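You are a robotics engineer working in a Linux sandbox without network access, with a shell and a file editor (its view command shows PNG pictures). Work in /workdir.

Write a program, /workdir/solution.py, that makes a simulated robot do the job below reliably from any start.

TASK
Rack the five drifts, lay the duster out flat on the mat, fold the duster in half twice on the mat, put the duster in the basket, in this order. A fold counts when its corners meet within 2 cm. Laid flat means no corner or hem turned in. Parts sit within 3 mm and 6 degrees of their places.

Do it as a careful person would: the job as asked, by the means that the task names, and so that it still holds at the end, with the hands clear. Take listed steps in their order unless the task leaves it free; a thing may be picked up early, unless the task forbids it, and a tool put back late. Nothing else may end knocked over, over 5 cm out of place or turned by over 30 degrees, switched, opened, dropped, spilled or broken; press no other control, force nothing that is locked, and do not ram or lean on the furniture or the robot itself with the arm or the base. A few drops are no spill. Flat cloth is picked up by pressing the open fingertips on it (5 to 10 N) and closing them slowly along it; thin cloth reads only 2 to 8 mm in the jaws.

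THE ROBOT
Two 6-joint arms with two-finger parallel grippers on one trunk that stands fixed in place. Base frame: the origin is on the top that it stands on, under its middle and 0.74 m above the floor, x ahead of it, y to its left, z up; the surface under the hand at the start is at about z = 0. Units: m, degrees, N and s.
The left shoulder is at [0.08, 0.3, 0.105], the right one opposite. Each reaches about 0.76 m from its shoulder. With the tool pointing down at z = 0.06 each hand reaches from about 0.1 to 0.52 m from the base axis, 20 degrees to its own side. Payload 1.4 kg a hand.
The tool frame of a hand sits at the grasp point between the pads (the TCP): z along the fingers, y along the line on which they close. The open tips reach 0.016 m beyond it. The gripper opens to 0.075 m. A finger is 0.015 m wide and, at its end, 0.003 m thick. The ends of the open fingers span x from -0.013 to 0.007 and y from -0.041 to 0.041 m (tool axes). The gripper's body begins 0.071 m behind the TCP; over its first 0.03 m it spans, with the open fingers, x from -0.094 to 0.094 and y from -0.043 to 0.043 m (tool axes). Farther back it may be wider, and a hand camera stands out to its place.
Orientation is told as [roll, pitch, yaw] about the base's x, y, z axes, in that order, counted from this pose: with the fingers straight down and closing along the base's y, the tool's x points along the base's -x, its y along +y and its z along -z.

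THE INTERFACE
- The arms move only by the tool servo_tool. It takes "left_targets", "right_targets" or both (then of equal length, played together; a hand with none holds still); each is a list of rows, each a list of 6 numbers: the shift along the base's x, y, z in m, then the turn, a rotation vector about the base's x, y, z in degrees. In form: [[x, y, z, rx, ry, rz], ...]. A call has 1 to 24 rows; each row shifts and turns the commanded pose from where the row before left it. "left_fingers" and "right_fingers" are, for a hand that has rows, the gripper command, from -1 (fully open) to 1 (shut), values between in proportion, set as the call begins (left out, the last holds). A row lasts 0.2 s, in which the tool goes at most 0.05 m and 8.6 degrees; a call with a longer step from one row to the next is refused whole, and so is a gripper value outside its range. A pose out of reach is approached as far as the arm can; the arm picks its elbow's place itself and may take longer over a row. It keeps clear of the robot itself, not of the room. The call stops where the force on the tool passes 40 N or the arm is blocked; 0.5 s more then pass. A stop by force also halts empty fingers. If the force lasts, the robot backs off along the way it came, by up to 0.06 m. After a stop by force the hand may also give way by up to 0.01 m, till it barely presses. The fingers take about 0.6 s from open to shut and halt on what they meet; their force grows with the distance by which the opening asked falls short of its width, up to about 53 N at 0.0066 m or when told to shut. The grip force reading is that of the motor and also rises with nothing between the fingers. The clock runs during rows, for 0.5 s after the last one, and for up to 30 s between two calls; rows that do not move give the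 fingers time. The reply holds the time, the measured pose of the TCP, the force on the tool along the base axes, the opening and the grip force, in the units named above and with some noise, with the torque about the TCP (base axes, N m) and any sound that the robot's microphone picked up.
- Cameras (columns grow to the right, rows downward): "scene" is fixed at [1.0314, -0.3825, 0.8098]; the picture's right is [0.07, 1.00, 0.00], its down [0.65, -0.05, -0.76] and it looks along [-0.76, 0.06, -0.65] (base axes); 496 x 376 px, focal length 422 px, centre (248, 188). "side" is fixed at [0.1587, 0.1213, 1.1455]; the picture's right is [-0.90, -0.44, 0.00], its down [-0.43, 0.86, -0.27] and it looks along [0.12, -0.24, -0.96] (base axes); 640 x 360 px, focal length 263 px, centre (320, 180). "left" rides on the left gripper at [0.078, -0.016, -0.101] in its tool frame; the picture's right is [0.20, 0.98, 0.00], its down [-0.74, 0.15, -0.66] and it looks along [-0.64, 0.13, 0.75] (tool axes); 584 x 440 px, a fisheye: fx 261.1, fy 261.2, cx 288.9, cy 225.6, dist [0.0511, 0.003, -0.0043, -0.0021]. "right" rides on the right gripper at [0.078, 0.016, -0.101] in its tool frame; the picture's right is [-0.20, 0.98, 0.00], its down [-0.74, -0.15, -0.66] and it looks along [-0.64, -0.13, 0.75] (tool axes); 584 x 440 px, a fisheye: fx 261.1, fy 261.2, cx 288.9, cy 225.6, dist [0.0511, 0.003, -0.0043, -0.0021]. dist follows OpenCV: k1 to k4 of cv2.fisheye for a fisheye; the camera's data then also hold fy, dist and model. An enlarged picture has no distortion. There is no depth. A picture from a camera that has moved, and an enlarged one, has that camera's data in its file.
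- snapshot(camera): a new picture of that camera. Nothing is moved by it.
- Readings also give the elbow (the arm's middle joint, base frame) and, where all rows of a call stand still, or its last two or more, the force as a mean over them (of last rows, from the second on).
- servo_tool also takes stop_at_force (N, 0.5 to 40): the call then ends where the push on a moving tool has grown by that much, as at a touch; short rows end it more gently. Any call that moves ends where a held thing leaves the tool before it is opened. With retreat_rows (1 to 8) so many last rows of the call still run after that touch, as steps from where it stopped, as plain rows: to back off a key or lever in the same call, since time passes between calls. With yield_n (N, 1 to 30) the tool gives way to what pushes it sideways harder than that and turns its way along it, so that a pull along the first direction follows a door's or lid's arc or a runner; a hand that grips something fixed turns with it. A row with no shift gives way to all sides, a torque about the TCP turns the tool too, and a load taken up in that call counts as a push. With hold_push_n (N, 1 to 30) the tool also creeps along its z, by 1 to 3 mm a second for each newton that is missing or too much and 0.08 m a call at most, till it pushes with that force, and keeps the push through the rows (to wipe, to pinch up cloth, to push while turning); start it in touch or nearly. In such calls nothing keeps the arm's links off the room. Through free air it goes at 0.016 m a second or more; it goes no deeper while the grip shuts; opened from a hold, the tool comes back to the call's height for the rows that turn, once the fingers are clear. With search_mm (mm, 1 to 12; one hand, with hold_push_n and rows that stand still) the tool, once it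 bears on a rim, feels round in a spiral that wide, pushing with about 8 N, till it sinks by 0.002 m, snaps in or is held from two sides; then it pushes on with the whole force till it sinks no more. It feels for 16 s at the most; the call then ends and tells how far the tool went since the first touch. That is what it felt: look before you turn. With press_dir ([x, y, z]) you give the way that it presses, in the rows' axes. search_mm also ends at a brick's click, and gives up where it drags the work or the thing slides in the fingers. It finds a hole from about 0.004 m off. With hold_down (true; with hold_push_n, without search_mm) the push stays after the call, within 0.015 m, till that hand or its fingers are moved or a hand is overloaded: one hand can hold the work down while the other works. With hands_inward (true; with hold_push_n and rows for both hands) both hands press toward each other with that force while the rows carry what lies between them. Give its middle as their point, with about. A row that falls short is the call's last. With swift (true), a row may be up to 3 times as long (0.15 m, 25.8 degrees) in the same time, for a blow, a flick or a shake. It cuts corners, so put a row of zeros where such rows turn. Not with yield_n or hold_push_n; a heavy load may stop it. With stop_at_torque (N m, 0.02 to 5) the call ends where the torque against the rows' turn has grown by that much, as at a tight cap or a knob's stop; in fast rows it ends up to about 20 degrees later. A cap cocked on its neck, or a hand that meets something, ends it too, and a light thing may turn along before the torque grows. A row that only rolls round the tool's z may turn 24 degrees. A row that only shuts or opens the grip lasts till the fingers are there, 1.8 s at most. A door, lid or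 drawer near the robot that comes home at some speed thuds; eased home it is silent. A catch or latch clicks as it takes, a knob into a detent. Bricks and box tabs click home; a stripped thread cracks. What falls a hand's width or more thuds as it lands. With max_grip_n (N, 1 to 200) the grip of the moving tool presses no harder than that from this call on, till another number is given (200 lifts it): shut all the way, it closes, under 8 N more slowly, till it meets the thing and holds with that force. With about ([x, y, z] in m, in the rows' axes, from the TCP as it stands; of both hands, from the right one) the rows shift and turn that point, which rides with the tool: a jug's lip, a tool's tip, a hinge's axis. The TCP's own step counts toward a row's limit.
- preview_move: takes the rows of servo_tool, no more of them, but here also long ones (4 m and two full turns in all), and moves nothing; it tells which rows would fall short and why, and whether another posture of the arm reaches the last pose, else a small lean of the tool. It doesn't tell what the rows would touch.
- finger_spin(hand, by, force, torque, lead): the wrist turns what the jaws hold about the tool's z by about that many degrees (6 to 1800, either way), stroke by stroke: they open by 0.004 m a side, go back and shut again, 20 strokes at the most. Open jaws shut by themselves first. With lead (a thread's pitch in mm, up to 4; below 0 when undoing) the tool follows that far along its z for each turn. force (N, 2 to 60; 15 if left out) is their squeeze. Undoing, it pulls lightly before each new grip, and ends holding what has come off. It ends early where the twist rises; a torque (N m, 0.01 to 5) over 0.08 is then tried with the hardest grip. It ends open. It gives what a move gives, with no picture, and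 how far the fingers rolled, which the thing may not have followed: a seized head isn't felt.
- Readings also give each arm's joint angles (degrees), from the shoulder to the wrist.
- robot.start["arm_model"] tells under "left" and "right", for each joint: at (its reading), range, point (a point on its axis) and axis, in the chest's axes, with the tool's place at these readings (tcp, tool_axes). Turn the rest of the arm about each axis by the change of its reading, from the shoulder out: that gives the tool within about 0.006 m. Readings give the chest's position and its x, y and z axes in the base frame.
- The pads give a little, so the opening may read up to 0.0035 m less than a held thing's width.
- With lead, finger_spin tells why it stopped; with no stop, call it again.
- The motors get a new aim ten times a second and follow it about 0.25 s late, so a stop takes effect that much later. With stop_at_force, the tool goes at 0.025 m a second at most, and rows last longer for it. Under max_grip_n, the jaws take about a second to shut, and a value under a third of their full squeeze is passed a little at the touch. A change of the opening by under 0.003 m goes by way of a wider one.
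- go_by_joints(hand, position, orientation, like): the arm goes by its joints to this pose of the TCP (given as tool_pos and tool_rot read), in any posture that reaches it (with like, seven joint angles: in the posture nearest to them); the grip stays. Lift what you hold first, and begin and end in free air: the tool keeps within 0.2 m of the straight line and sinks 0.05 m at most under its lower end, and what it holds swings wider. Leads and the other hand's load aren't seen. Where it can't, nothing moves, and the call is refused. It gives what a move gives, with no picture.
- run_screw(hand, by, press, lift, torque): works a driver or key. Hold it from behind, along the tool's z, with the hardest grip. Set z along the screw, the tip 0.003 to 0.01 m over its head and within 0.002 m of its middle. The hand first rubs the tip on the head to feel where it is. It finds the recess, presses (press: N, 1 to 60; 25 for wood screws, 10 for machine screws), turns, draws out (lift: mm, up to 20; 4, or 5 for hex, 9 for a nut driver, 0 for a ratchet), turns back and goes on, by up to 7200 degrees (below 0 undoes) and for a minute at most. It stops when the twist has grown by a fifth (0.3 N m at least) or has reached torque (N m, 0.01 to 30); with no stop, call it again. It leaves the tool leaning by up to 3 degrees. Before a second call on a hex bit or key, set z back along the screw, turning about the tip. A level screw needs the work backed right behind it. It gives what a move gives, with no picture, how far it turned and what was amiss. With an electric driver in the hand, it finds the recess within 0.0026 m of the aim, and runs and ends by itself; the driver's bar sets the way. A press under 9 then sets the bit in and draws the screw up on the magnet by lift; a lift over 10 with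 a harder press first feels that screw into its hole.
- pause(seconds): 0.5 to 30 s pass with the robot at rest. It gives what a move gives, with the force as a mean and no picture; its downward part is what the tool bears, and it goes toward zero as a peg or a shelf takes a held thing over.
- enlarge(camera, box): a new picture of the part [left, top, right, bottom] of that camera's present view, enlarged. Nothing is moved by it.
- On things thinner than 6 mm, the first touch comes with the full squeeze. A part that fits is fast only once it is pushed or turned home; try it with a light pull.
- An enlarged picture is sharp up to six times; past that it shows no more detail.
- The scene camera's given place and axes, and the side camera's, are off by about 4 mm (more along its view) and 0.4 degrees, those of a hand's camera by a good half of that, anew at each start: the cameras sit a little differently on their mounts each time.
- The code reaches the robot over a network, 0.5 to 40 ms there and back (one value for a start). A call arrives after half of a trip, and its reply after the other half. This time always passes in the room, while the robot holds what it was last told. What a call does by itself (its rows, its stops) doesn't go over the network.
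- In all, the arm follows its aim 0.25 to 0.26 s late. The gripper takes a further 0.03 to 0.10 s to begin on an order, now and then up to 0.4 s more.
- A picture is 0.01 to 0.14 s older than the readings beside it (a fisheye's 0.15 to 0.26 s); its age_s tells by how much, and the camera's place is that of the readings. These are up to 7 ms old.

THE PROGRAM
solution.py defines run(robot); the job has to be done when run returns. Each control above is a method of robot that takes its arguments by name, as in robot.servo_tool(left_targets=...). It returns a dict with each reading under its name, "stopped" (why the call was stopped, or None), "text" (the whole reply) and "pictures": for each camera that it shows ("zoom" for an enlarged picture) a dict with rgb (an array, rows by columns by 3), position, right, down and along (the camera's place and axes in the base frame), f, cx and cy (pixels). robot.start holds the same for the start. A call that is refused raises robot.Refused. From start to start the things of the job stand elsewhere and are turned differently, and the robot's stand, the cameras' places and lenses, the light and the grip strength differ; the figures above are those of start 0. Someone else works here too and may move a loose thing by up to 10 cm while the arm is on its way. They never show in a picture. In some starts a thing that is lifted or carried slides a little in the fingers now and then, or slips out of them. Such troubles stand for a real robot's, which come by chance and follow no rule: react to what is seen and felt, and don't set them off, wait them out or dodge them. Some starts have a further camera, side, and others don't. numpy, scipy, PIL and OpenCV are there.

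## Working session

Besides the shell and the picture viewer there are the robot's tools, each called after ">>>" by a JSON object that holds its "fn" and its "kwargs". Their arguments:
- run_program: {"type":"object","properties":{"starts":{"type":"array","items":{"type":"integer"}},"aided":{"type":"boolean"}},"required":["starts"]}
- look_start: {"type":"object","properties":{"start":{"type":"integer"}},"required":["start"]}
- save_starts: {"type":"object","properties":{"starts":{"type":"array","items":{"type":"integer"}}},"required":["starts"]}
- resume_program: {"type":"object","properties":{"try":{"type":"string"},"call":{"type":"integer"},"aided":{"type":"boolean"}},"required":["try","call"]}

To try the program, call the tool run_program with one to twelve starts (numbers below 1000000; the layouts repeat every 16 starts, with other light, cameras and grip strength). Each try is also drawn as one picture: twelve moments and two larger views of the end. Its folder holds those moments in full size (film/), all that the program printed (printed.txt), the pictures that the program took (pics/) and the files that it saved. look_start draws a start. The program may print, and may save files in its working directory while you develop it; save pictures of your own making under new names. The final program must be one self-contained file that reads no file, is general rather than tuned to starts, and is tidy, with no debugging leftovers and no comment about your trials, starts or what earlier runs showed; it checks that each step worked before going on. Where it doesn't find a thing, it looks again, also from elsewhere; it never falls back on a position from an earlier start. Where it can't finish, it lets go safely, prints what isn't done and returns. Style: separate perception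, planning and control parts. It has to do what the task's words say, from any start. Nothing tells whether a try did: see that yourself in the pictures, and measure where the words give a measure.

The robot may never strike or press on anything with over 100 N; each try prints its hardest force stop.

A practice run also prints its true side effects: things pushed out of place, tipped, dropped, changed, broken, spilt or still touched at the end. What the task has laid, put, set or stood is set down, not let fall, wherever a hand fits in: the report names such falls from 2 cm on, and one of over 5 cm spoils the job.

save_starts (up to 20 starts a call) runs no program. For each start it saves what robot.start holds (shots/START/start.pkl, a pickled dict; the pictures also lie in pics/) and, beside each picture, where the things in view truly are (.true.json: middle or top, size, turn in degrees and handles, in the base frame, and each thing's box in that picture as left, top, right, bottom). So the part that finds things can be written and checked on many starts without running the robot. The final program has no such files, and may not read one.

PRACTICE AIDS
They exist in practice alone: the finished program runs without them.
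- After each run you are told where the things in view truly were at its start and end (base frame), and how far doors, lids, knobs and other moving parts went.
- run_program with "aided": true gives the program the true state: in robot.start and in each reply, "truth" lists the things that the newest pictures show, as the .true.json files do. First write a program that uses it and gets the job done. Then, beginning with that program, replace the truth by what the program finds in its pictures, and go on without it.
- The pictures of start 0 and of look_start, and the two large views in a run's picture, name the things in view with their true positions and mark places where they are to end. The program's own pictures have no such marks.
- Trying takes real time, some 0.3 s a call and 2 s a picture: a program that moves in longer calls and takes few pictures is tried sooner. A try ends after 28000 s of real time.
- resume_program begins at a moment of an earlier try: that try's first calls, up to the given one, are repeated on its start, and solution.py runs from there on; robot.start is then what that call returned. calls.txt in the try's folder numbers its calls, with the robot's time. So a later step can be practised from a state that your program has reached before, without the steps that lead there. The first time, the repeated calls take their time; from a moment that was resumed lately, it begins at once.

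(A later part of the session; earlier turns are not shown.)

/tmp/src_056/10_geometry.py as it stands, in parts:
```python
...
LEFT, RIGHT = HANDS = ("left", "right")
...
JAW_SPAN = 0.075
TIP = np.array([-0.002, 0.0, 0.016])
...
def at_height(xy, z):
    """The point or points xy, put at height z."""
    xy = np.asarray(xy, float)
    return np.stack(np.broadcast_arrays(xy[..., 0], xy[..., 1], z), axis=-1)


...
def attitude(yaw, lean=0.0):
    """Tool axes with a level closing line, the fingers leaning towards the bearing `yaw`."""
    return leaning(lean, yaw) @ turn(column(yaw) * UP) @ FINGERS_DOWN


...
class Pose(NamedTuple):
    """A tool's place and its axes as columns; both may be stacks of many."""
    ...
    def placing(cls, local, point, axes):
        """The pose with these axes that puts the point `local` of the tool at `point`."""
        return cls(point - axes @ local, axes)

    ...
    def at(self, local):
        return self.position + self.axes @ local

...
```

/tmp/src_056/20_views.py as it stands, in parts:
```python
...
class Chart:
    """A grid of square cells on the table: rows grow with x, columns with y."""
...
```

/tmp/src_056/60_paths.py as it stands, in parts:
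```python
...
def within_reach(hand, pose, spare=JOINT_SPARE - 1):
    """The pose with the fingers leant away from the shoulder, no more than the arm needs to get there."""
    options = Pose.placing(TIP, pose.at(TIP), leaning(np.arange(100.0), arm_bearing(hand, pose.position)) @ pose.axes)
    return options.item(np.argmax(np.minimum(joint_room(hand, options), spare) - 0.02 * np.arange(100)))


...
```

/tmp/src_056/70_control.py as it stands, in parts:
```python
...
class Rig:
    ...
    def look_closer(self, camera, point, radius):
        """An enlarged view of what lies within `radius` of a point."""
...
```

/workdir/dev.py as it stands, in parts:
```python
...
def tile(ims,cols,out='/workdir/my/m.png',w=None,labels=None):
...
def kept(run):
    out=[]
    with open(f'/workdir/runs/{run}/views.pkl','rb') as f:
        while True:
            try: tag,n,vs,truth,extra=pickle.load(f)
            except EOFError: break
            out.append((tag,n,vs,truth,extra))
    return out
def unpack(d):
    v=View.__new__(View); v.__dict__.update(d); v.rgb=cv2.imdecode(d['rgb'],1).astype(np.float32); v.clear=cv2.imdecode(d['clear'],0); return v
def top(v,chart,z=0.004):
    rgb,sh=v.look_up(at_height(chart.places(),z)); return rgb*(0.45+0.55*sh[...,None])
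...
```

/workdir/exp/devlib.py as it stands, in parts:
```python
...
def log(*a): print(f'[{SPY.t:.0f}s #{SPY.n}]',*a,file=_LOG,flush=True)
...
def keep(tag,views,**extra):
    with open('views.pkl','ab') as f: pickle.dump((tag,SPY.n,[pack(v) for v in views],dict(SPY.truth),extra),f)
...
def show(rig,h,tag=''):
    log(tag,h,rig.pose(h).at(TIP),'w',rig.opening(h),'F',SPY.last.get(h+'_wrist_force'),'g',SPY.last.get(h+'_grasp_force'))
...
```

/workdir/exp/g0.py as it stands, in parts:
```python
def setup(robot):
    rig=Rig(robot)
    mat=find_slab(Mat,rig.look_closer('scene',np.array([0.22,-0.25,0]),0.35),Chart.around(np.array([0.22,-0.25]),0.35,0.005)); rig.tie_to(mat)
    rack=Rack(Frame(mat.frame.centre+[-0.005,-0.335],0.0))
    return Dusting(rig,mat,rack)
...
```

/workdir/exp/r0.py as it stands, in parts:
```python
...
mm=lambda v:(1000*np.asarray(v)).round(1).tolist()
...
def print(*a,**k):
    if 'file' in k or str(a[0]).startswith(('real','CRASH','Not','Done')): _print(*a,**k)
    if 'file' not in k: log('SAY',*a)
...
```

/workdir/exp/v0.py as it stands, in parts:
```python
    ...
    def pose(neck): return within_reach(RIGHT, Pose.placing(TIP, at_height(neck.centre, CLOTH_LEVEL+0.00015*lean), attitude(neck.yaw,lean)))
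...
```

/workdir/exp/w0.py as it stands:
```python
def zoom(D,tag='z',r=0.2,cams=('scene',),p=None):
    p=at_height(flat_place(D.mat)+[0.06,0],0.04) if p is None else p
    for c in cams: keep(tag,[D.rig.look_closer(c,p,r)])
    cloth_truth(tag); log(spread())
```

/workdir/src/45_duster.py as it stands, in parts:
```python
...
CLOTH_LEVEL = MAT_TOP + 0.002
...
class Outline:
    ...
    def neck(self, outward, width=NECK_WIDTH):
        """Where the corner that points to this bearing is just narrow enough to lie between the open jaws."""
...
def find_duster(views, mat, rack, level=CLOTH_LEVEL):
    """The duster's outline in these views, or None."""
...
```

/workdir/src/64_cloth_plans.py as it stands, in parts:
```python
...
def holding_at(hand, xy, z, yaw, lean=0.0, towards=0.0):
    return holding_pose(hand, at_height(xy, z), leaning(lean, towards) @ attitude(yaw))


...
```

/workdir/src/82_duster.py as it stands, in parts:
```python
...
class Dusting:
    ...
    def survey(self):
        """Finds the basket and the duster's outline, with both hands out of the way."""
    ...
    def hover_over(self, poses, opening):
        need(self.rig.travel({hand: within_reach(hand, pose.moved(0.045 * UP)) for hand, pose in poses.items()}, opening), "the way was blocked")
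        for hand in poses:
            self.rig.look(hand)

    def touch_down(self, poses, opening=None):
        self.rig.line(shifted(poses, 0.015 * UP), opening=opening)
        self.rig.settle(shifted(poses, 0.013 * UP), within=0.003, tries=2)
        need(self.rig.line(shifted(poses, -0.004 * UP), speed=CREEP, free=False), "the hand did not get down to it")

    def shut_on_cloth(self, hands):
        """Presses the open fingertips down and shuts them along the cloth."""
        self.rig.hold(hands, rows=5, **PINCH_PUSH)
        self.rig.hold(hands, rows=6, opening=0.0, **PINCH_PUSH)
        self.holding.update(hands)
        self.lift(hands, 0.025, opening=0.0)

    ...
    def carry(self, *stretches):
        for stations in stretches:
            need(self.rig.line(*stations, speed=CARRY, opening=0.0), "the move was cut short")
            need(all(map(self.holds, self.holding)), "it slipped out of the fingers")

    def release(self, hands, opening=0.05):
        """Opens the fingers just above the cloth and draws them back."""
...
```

View /workdir/my/m.png

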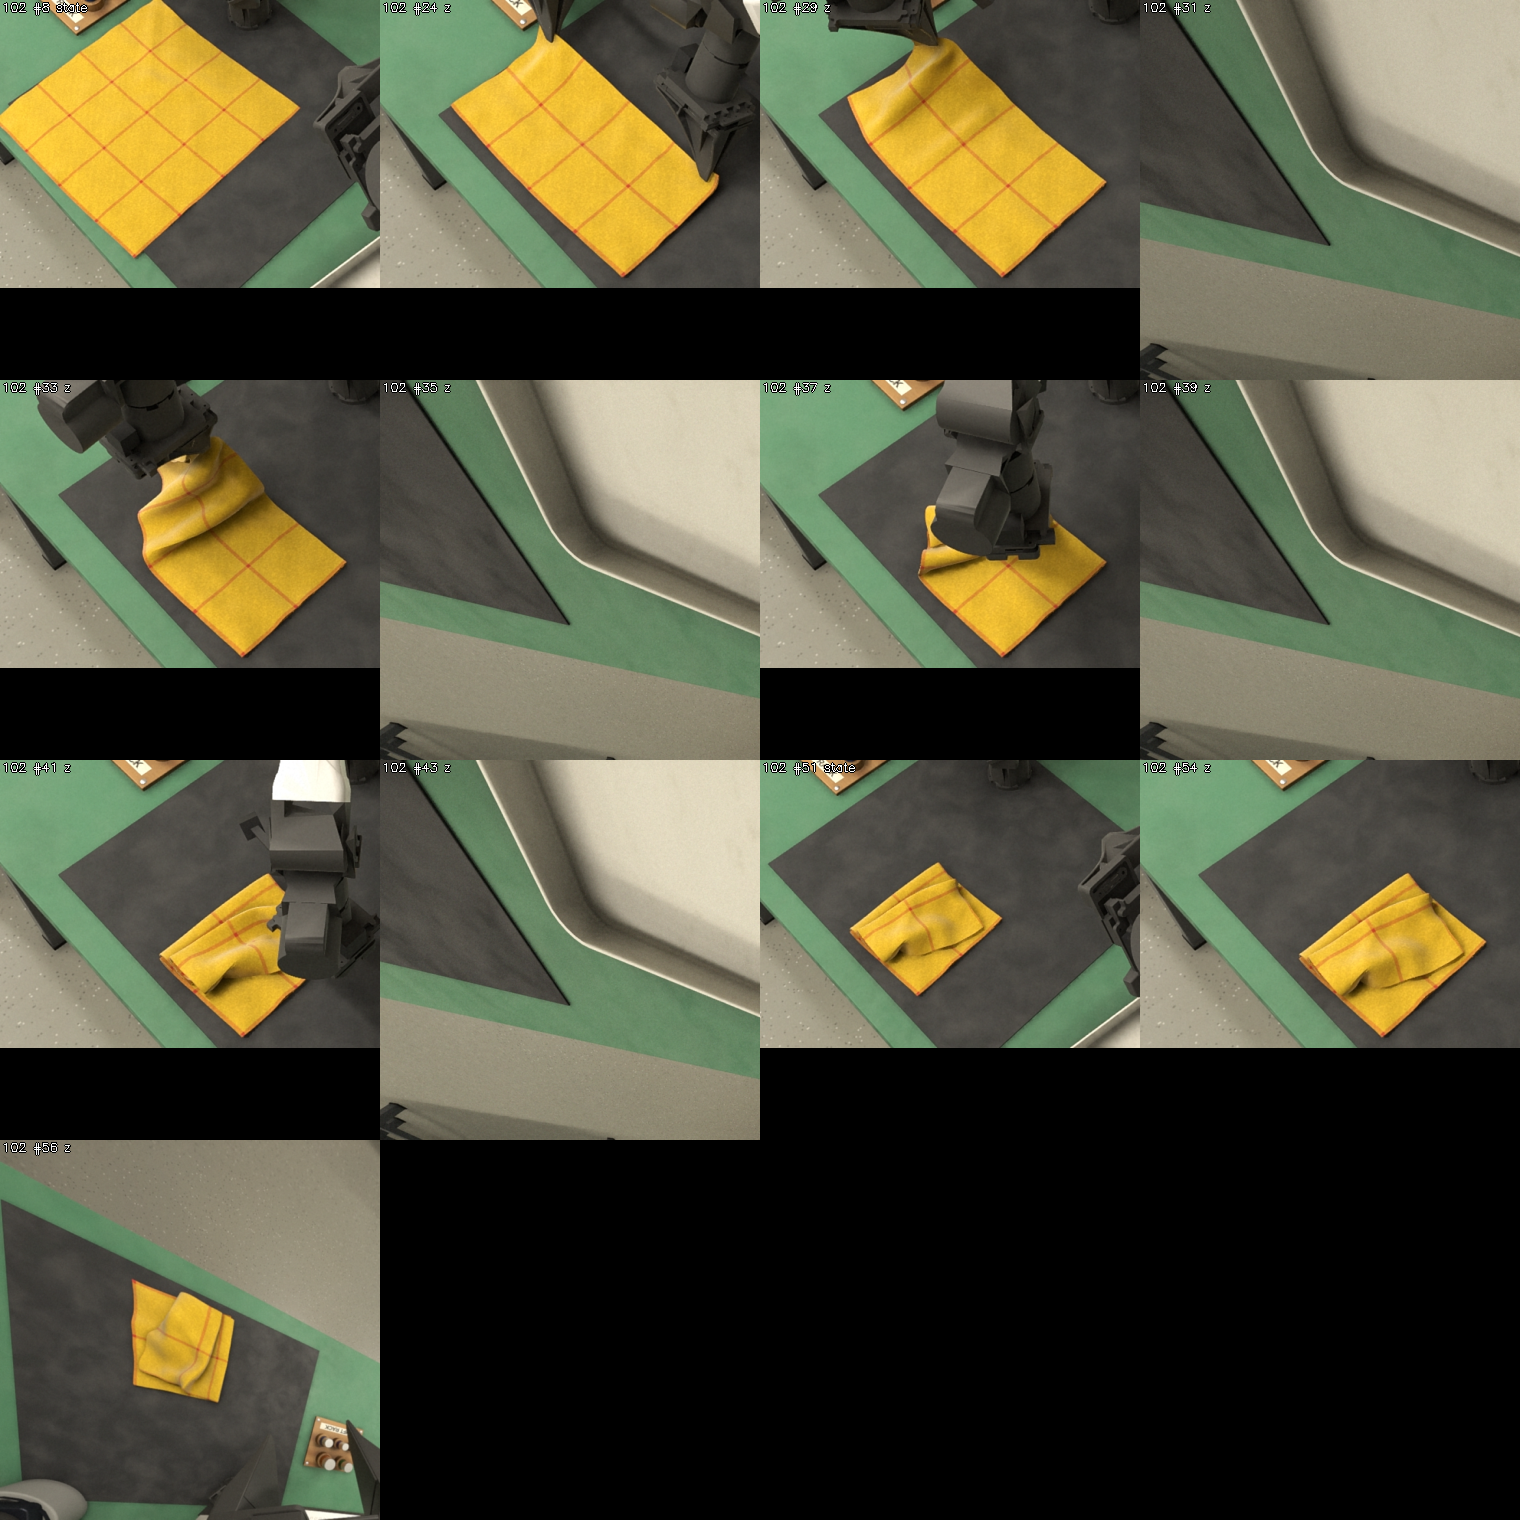

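```bash
cd /workdir && cut -c1-230 runs/053_start102/log.txt | grep -e TRUE -e area | tail -8; cut -c1-230 runs/054_start102/log.txt | grep -e TRUE | tail -3;  cut -c1-230 runs/062_start102/log.txt | grep -e TRUE -e area| tail -4; python3 - <<F
from dev import *
I=[];L=[]
for r in ('053_start102','062_start102','061_start102'):
    K=[k for k in kept(r) if len(k[2])>=3 and k[0] in ('fold_again','state')]
    tag,n,vs,tr,ex=K[-1]
    print(r,n,{k:v for k,v in tr['duster'].items()})
    ch=Chart(np.array([0.1,-0.42]),np.array([0.46,-0.06]),0.0008)
    for k in (0,-1,-2):
        I.append(top(unpack(vs[k]),ch,0.012)); L.append(f'{r} {n} {k}')
tile(I,3,labels=L)
F
cat src/60_paths.py | sed -n 1,140p
```

```text
[617s #39] STATE TRUE [[0.417, -0.292, 0.031], [0.407, -0.286, 0.012], [0.429, -0.291, 0.009], [0.416, -0.302, 0.004]] 0.26 0.05
[617s #39]   area 0.24 [165.0, 169.7] 01:22 02:25 03:29 12:23 13:20 23:18 open 0.26
[621s #47] STATE TRUE [[0.418, -0.291, 0.031], [0.407, -0.285, 0.012], [0.429, -0.291, 0.009], [0.416, -0.302, 0.004]] 0.26 0.047
[621s #47]   area 0.25 [164.4, 169.0] 01:23 02:25 03:29 12:23 13:21 23:18 open 0.26
[631s #56] STATE TRUE [[0.422, -0.297, 0.031], [0.407, -0.295, 0.007], [0.429, -0.291, 0.009], [0.416, -0.302, 0.004]] 0.26 0.034
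[631s #56]   area 0.27 [162.8, 165.4] 01:28 02:24 03:28 12:22 13:12 23:18 open 0.26
[651s #71] STATE TRUE [[0.424, -0.296, 0.01], [0.404, -0.299, 0.008], [0.429, -0.291, 0.009], [0.416, -0.302, 0.004]] 0.26 0.023
[651s #71]   area 0.27 [162.6, 165.2] 01:20 02:7 03:12 12:26 13:13 23:18 open 0.26
[680s #54]  TRUE [[0.43, -0.295, 0.006], [0.411, -0.303, 0.004], [0.425, -0.283, 0.004], [0.412, -0.298, 0.004]] 0.22 0.068
[710s #67] STATE TRUE [[0.184, 0.116, 0.022], [0.185, 0.117, 0.011], [0.2, 0.116, 0.008], [0.189, 0.133, 0.005]] 0.25 0.044
[717s #75] STATE TRUE [[0.184, 0.116, 0.022], [0.185, 0.117, 0.011], [0.2, 0.116, 0.008], [0.189, 0.133, 0.005]] 0.25 0.044
[629s #44] STATE TRUE [[0.413, -0.318, 0.038], [0.408, -0.318, 0.018], [0.415, -0.284, 0.016], [0.4, -0.302, 0.004]] 0.26 0.04
[629s #44]   area 0.27 [167.3, 177.4] 01:21 02:41 03:40 12:35 13:23 23:26 open 0.26
[652s #61] STATE TRUE [[0.419, -0.314, 0.013], [0.426, -0.306, 0.004], [0.418, -0.282, 0.008], [0.4, -0.302, 0.004]] 0.28 0.024
[652s #61]   area 0.28 [167.8, 175.7] 01:14 02:32 03:24 12:26 13:26 23:27 open 0.28
053_start102 71 {'name': 'duster', 'centre': [0.324, -0.26, 0.009], 'corners': [[0.218, -0.219, 0.014], [0.287, -0.362, 0.02], [0.429, -0.291, 0.009], [0.363, -0.16, 0.019]], 'top_z': 0.023, 'own_corners': [[0.424, -0.296, 0.01], [0.404, -0.299, 0.008], [0.429, -0.291, 0.009], [0.416, -0.302, 0.004]], 'lies_open': 0.26}
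062_start102 61 {'name': 'duster', 'centre': [0.321, -0.261, 0.009], 'corners': [[0.217, -0.214, 0.014], [0.27, -0.358, 0.007], [0.426, -0.306, 0.004], [0.376, -0.169, 0.006]], 'top_z': 0.024, 'own_corners': [[0.419, -0.314, 0.013], [0.426, -0.306, 0.004], [0.418, -0.282, 0.008], [0.4, -0.302, 0.004]], 'lies_open': 0.28}
061_start102 79 {'name': 'duster', 'centre': [0.327, -0.232, 0.009], 'corners': [[0.222, -0.191, 0.008], [0.286, -0.334, 0.01], [0.434, -0.267, 0.011], [0.366, -0.127, 0.005]], 'top_z': 0.023, 'own_corners': [[0.434, -0.267, 0.011], [0.407, -0.268, 0.007], [0.423, -0.263, 0.005], [0.412, -0.271, 0.004]], 'lies_open': 0.27}


# ======================================================================================
# Planning: paths
# ======================================================================================

JOINT_SPARE = 7.0
BODY_SPARE, ARM_SPARE, AXIS_SPARE = 0.032, 0.038, 0.07
SWING_POSES = 12


def hardship(hand, poses):
    """Zero for poses that the arm takes with room to spare; grows with what is missing."""
    return (np.maximum(JOINT_SPARE - joint_room(hand, poses), 0.0)
            + 400 * np.maximum(BODY_SPARE - gap_to_body(hand, poses), 0.0)
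            + 200 * np.maximum(AXIS_SPARE - length(poses.at(WRIST_IN_TOOL)[..., :2] - FOOT[hand]), 0.0))


def crowding(poses):
    """Zero where the two arms, at these poses, have room between them; grows with what is missing."""
    return 400 * np.maximum(ARM_SPARE - gap_between_arms(poses), 0.0)


def shifted(poses, shift):
    return {hand: pose.moved(shift) for hand, pose in poses.items()}


def holding_pose(hand, tip, axes):
    """The pose that puts the fingertips at `tip`, as near to the given axes as the arm can take it."""
    lean, towards, twist = box_points(range(0, 90, 6), range(0, 360, 30), range(-90, 91, 15)).T
    options = Pose.placing(TIP, tip, leaning(lean, towards + arm_bearing(hand, tip)) @ turn(column(twist) * UP) @ axes)
    return options.item(np.argmin(30 * hardship(hand, options) + lean + 1.2 * np.abs(twist)))


def within_reach(hand, pose, spare=JOINT_SPARE - 1):
    """The pose with the fingers leant away from the shoulder, no more than the arm needs to get there."""
    options = Pose.placing(TIP, pose.at(TIP), leaning(np.arange(100.0), arm_bearing(hand, pose.position)) @ pose.axes)
    return options.item(np.argmax(np.minimum(joint_room(hand, options), spare) - 0.02 * np.arange(100)))


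def roomier(hand, poses):
    """A pose, a short turn of the joints away and no lower, in which the arm has more room."""
    angles = joint_angles(hand, poses[hand]) + np.random.default_rng(0).uniform(-12, 12, (300, 6))
    options = tool_pose(hand, np.clip(angles, JOINT_LOW + JOINT_SPARE, JOINT_HIGH - JOINT_SPARE))
    room = np.minimum(gap_to_body(hand, options), gap_between_arms({**poses, hand: options}))
    return options.item(np.argmax(room + 3 * np.minimum(options.at(TIP)[:, 2] - poses[hand].at(TIP)[2] - 0.01, 0.0)))


def stooping(hand, pose, angle):
    """The pose with the whole arm turned down about its shoulder."""
    return tool_pose(hand, joint_angles(hand, pose) + angle * np.eye(6)[1])


def straight(hand, *poses, count=8):
    """Poses along the straight lines from the first pose through the others."""
    return [within_reach(hand, start.changed(share * start.step_to(end)))
            for start, end in zip(poses, poses[1:]) for share in np.arange(1, count + 1) / count]


def steered(paths, resting):
    """The paths with the tools turned about their fingertips, smoothly and no more than is needed for room.

    A hand without a path stays at its pose in `resting`.
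    """
    stacks = {hand: Pose.stacked(path) for hand, path in paths.items()}
    count = len(next(iter(paths.values())))

    def turned(x):
        return {hand: Pose.placing(TIP, stack.at(TIP), turn(turns) @ stack.axes)
                for (hand, stack), turns in zip(stacks.items(), x.reshape(count, -1, 3).swapaxes(0, 1))}

    def misfit(x):
        poses, turns = {**resting, **turned(x)}, x.reshape(count, -1)
        lacks = np.stack([crowding(poses), *(hardship(hand, poses[hand]) for hand in paths)], axis=1)
        return np.hstack([15 * lacks, 0.5 * turns, 2 * np.diff(turns, axis=0, prepend=0)]).ravel()

    x = np.zeros(3 * count * len(paths))
    if misfit(x).max() > 10:
        links = np.kron(np.eye(count) + np.eye(count, k=-1), np.ones((1 + 7 * len(paths), 3 * len(paths))))
        x = least_squares(misfit, x, jac_sparsity=links, x_scale=20.0, ftol=1e-3, max_nfev=25).x
    return {hand: [stack.item(i) for i in range(count)] for hand, stack in turned(x).items()}


def swing(hand, start, end, other):
    """Poses along a curve of the joints from start to end that keeps clear of the body and the other arm.

    `other` is the pose of the other hand. The fingertips stay as high as at the lower end.
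    """
    first, last = joint_angles(hand, start), joint_angles(hand, end)
    floor = min(start.at(TIP)[2], end.at(TIP)[2]) - 0.005
    share = column(np.linspace(0, 1, SWING_POSES + 1)[1:-1])
    bows = np.random.default_rng(0).normal(size=(200, 1, 6)) * np.linspace(0, 50, 200)[:, None, None]
    for tried in (bows[:1], bows):
        courses = first + share * (last - first) + 4 * share * (1 - share) * tried
        poses = tool_pose(hand, np.clip(courses, JOINT_LOW + JOINT_SPARE, JOINT_HIGH - JOINT_SPARE))
        room = np.min([gap_to_body(hand, poses) - BODY_SPARE, poses.at(TIP)[..., 2] - floor,
                       gap_between_arms({hand: poses, OTHER[hand]: other}) - ARM_SPARE], axis=0)
        missing = np.maximum(-room, 0.0).sum(axis=1)
        if missing[0] < 0.005:
            break
    best = np.argmin(3000 * missing + length(tried[:, 0]))
    return [poses.item((best, i)) for i in range(len(share))] + [end]


def swings(starts, goals):
    """Moves, each a path for one hand or both, that take the hands from `starts` to `goals` without meeting."""
    plans = []
    for order in itertools.permutations(goals):
        poses, paths, room = dict(starts), {}, ARM_SPARE
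        for hand in order:
            paths[hand] = swing(hand, starts[hand], goals[hand], poses[OTHER[hand]])
            room = min(room, gap_between_arms({**poses, hand: Pose.stacked(paths[hand])}).min())
            poses[hand] = goals[hand]
        if len(paths) == 1 or gap_between_arms({hand: Pose.stacked(paths[hand]) for hand in HANDS}).min() > ARM_SPARE:
            return [paths]
        plans.append((room, [{hand: paths[hand]} for hand in order]))
    return max(plans, key=lambda plan: plan[0])[1]


def timed(courses, speed):
    """For each hand's course of joint angles, the angles after each row of a move that starts and ends gently."""
    def resampled(course, shares):
        return np.stack([np.interp(shares, np.linspace(0, 1, len(course)), joint) for joint in course.T], axis=1)

    shares = np.linspace(0, 1, 200)
    times = []
    for hand, course in courses.items():
        angles = resampled(course, shares)
        steps = tool_pose(hand, angles[:-1]).step_to(tool_pose(hand, angles[1:]))
        times += [length(steps[:, :3]) / speed, length(steps[:, 3:]) / 40.0, np.abs(np.diff(angles, axis=0)).max(axis=1) / 60.0]
    clock = np.append(0.0, np.cumsum(np.max(times, axis=0) + 1e-6))
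    for count in itertools.count(2):
        pace = np.minimum(np.minimum(np.arange(1, count + 1) / 2, np.arange(count, 0, -1) ** 1.5 / 8), 1.0)
        if 0.2 * pace.sum() >= clock[-1]:
            moments = np.interp(np.cumsum(pace) / pace.sum() * clock[-1], clock, shares)
            return {hand: resampled(course, moments) for hand, course in courses.items()}
```

View /workdir/my/m.png

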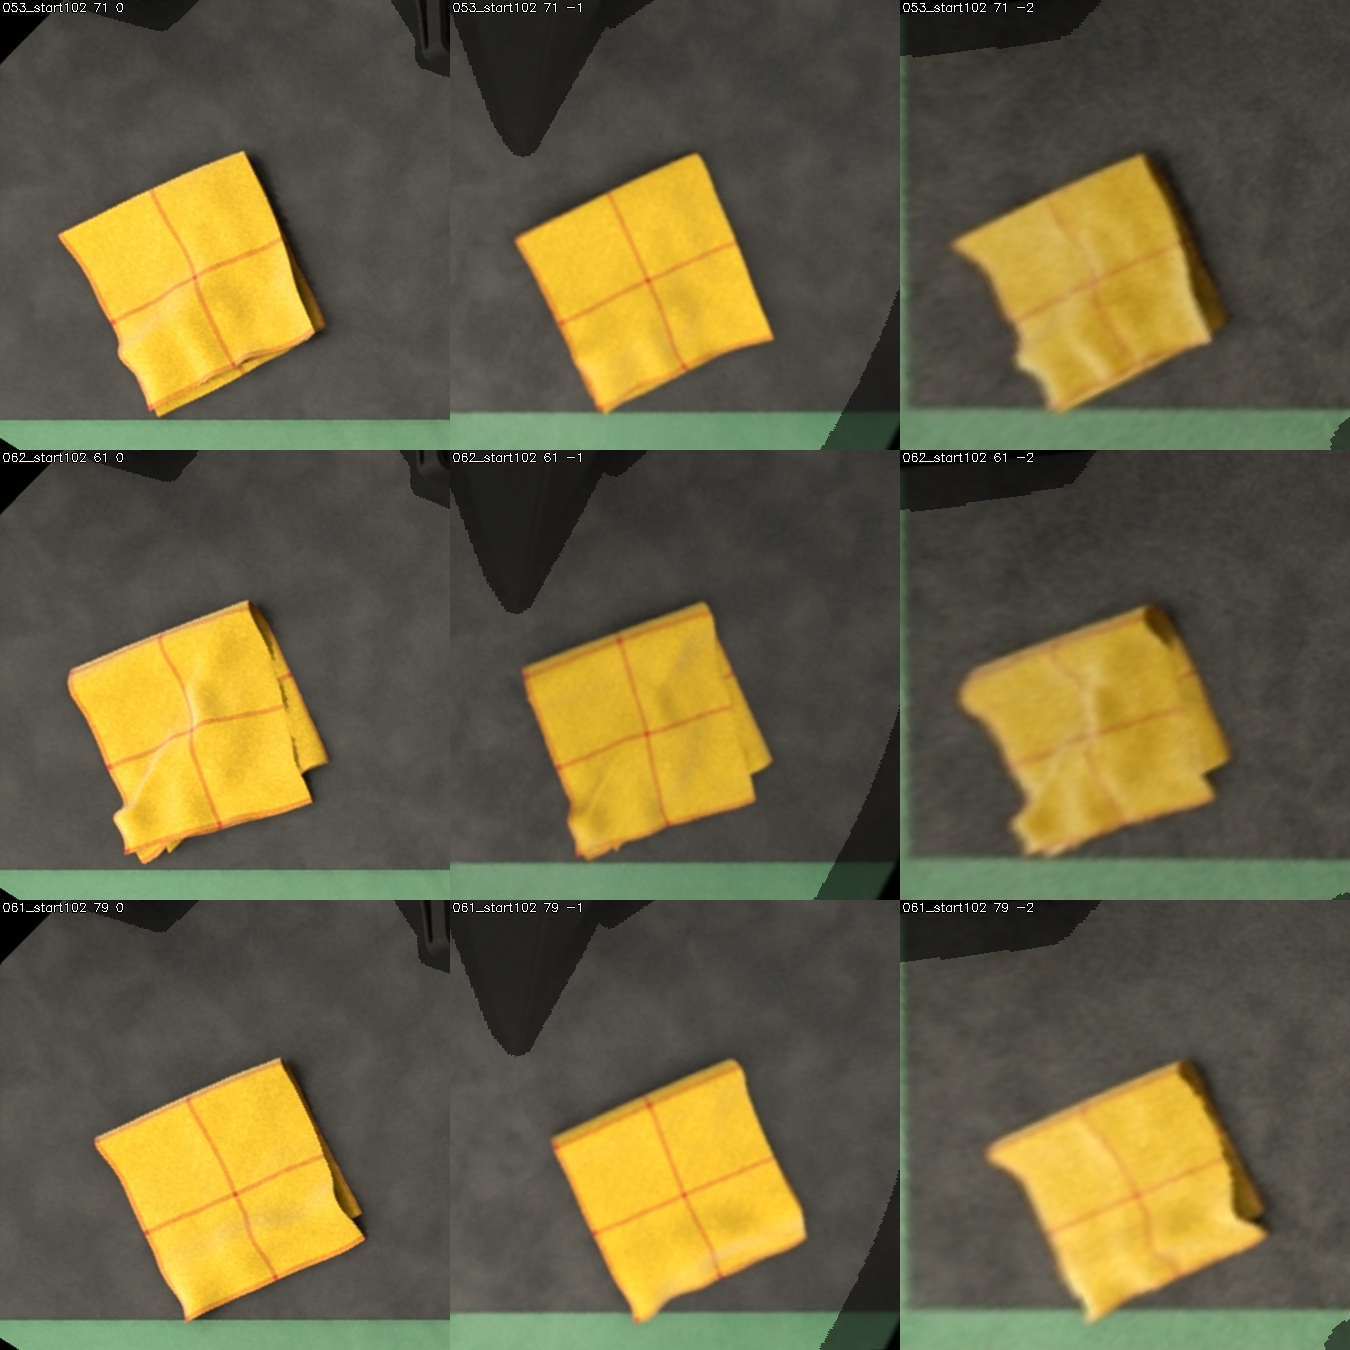

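```bash
cd /workdir && cat > exp/x1.py <<'F'
def neck_pose(h,neck,yaw,lean): return within_reach(h, Pose.placing(TIP, at_height(neck.centre, CLOTH_LEVEL+0.0001*abs(lean)), attitude(yaw,lean)))
def gath(D,h,neck,yaw,lean):
    rig=D.rig
    D.hover_over({h:neck_pose(h,neck,yaw,lean)},JAW_SPAN)
    view=rig.look_closer(h,at_height(neck.centre,CLOTH_LEVEL),0.08); keep('aim',[view],**ex(D))
    n=find_duster([view],D.mat,D.rack,CLOTH_LEVEL+0.004).neck(neck.yaw); log('NECK',mm(neck.centre),mm(n.centre))
    D.touch_down({h:neck_pose(h,n,yaw,lean)}); D.shut_on_cloth([h]); return n
def main(robot):
    D=setup(robot); rig=D.rig; o=D.survey()
    n=gath(D,RIGHT,o.neck(160.),-20,0)
    def st(x,y,z,yaw=-20,lean=0): return {RIGHT:holding_at(RIGHT,np.array([x,y]),z,yaw,lean,yaw)}
    for aa in ([(0.27,-0.24,0.12),(0.36,-0.27,0.22,-20,-20),(0.38,-0.28,0.26,-20,-20)],[(0.375,-0.28,0.2,-20,-20),(0.33,-0.265,0.15,-20,-15)],[(0.25,-0.235,0.07),(0.2,-0.215,0.016)]):
        D.carry([st(*a) for a in aa]); zoom(D,r=0.16,p=rig.pose(RIGHT).at(TIP)*[1,1,0.5]+[0.04,0,0],cams=('scene',LEFT)); show(rig,RIGHT)
    D.release([RIGHT],0.025); D.survey()
F
./mk r0 g0 k0 w0 x1; grep -n "def attitude" -A8 src/10_geometry.py; grep -n "def leaning" -A6 src/10_geometry.py; cat exp/devlib.py
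```

```text
94:def attitude(yaw, lean=0.0):
95-    """Tool axes with a level closing line, the fingers leaning towards the bearing `yaw`."""
96-    return leaning(lean, yaw) @ turn(column(yaw) * UP) @ FINGERS_DOWN
97-
98-
99-def arm_bearing(hand, point):
100-    return bearing(np.asarray(point)[..., :2] - FOOT[hand])
101-
102-
89:def leaning(lean, towards):
90-    """The turn that swings downward fingers by `lean` towards the bearing `towards`."""
91-    return turn(column(lean) * at_height(-across(heading(towards)), 0.0))
92-
93-
94-def attitude(yaw, lean=0.0):
95-    """Tool axes with a level closing line, the fingers leaning towards the bearing `yaw`."""


# ---------------- development only ----------------
import pickle, time, traceback
real_run=run
np.set_printoptions(suppress=True,linewidth=200,precision=3)
_LOG=open('log.txt','w')
def log(*a): print(f'[{SPY.t:.0f}s #{SPY.n}]',*a,file=_LOG,flush=True)
class Spy:
    def __init__(s,robot):
        global SPY; SPY=s
        s.r=robot; s.Refused=robot.Refused; s.start=dict(robot.start); s.t=0; s.n=0; s.truth={}; s.last={}; s.t0=time.time()
        s.see(s.start)
        if 'left_tool_pos' not in s.start: s.start.update({k:v for k,v in s.pause(seconds=0.5).items() if k!='pictures'})
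        s.start['pictures']=dict(s.start.get('pictures') or {}); s.start['pictures'].pop('zoom',None)
        if 'scene' not in s.start['pictures']:
            for c in ('scene','side'): s.start['pictures'].update(s.snapshot(camera=c)['pictures'])
        s.start['pictures']=dict(sorted(s.start['pictures'].items()))
    def see(s,r):
        s.t=r.get('time_s',s.t); s.last.update({k:v for k,v in r.items() if k!='pictures'})
        for t in r.get('truth') or []: s.truth[t['name']]=t
    def __getattr__(s,name):
        def f(**k):
            r=getattr(s.r,name)(**k); s.n+=1; s.see(r)
            if r.get('stopped'): log('  STOPPED:',r['stopped'])
            for l in r['text'].split('\n'):
                if not l.startswith(('left_','right_','time_s','chest','taken','left joints','right joints','stops so','stopped in')) and 'times;' not in l: log('  txt:',l[:200],*([r.get('left_joint angles'),r.get('right_joint angles')] if 'reach' in l else []))
            return r
        return f
def pack(v):
    d=dict(v.__dict__); d['rgb']=cv2.imencode('.png',v.rgb.astype(np.uint8))[1]; d['clear']=cv2.imencode('.png',v.clear)[1]; return d
def keep(tag,views,**extra):
    with open('views.pkl','ab') as f: pickle.dump((tag,SPY.n,[pack(v) for v in views],dict(SPY.truth),extra),f)
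def cloth_truth(tag=''):
    t=SPY.truth.get('duster')
    if t: log(tag,'TRUE',t['own_corners'],t['lies_open'],t['top_z']); return np.array(t['own_corners'])
def show(rig,h,tag=''):
    log(tag,h,rig.pose(h).at(TIP),'w',rig.opening(h),'F',SPY.last.get(h+'_wrist_force'),'g',SPY.last.get(h+'_grasp_force'))
def run(robot):
    try: main(Spy(robot))
    except Exception as e:
        log(traceback.format_exc()); print('CRASH',repr(e)[:200],[(f.name,f.lineno) for f in traceback.extract_tb(e.__traceback__)][-4:])
    print('real',round(time.time()-SPY.t0),'cpu',round(time.process_time()))
```

>>> {"fn": "resume_program", "kwargs": {"try": "053_start102", "call": 514, "aided": true}}

```text
start 102: the program ran to its end; ended at 696 s after 41 calls; force stops 0; side effects: none; picture: runs/063_start102/film.png
truly, at the start (base frame, m): red bearing drift middle [0.347, -0.655, 0.025], turned -113.0 degrees; purple bearing drift middle [0.392, -0.455, 0.025], turned -76.0 degrees; blue bearing drift middle [0.327, -0.498, 0.025], turned 173.0 degrees; green bearing drift middle [0.408, -0.546, 0.025], turned 87.0 degrees; orange bearing drift middle [0.295, -0.696, 0.025], turned -63.0 degrees; duster middle [0.183, -0.155, 0.027], its own corners [[0.144, -0.205, 0.004], [0.087, -0.149, 0.005], [0.217, -0.168, 0.067], [0.267, -0.205, 0.004]], 19% lying open; mat top [0.22, -0.2, 0.003], turned 90.0 degrees; cloth basket top [0.261, 0.221, 0.004], turned 83.0 degrees; basket middle [0.261, 0.221, 0.02], turned 83.0 degrees; clipboard middle [-0.105, -0.62, 0.009], turned 176.0 degrees
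truly, at the end (base frame, m): red bearing drift middle [0.227, -0.583, 0.033], turned -121.0 degrees; purple bearing drift middle [0.227, -0.535, 0.033], turned -101.0 degrees; blue bearing drift middle [0.227, -0.487, 0.033], turned 164.0 degrees; green bearing drift middle [0.175, -0.563, 0.033], turned 62.0 degrees; orange bearing drift middle [0.175, -0.507, 0.033], turned -43.0 degrees; duster middle [0.264, -0.254, 0.016], its own corners [[0.367, -0.291, 0.01], [0.365, -0.275, 0.004], [0.367, -0.264, 0.005], [0.314, -0.324, 0.009]], 24% lying open; mat top [0.22, -0.2, 0.003], turned 90.0 degrees; cloth basket top [0.261, 0.221, 0.004], turned 83.0 degrees; basket middle [0.261, 0.221, 0.02], turned 83.0 degrees
real 76 cpu 4
```

```bash
cd /workdir && ./show 4 380
```

```text
063_start102
[654s #8] STATE TRUE [[0.424, -0.296, 0.01], [0.404, -0.299, 0.008], [0.429, -0.291, 0.009], [0.416, -0.302, 0.004]] 0.26 0.023
[654s #8]   area 0.27 [163.8, 165.2] 01:20 02:7 03:12 12:26 13:13 23:18 open 0.26 [([289.7, -369.8], 0.28), ([432.2, -297.8], 0.29), ([361.7, -162.8], 0.31), ([222.2, -22
[660s #14] NECK [238.8, -231.5] [242.7, -233.6]
[674s #20]   shut {'right': (0.0033, 54.7)}
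[677s #24] z TRUE [[0.451, -0.336, 0.148], [0.435, -0.308, 0.135], [0.441, -0.297, 0.116], [0.376, -0.331, 0.106]] 0.12 0.296
[677s #24] 01:35 02:51 03:86 12:23 13:70 23:74 open 0.12
[677s #24]  right [ 0.372 -0.289  0.264] w 0.0033 F [-2.8, 0.6, -3.5] g 55.0
[680s #28] z TRUE [[0.391, -0.32, 0.019], [0.381, -0.296, 0.008], [0.391, -0.287, 0.004], [0.316, -0.324, 0.004]] 0.12 0.179
[680s #28] 01:28 02:36 03:77 12:14 13:71 23:84 open 0.12
[680s #28]  right [ 0.322 -0.269  0.155] w 0.0033 F [0.4, -1.3, 0.2] g 55.1
[683s #32] z TRUE [[0.365, -0.289, 0.01], [0.365, -0.275, 0.004], [0.366, -0.263, 0.005], [0.315, -0.324, 0.008]] 0.2 0.045
[683s #32] 01:15 02:26 03:61 12:12 13:70 23:80 open 0.2
[683s #32]  right [ 0.194 -0.214  0.018] w 0.0033 F [0.6, -0.7, 2.3] g 55.1
[696s #39] STATE TRUE [[0.367, -0.291, 0.01], [0.365, -0.275, 0.004], [0.367, -0.264, 0.005], [0.314, -0.324, 0.009]] 0.24 0.042
[696s #39]   area 0.25 [162.8, 184.9] 01:17 02:27 03:62 12:11 13:71 23:80 open 0.24 [([199.7, -351.8], 0.29), ([313.7, -332.3], 0.4), ([369.2, -296.3], 0.31), ([310.7, -1
```

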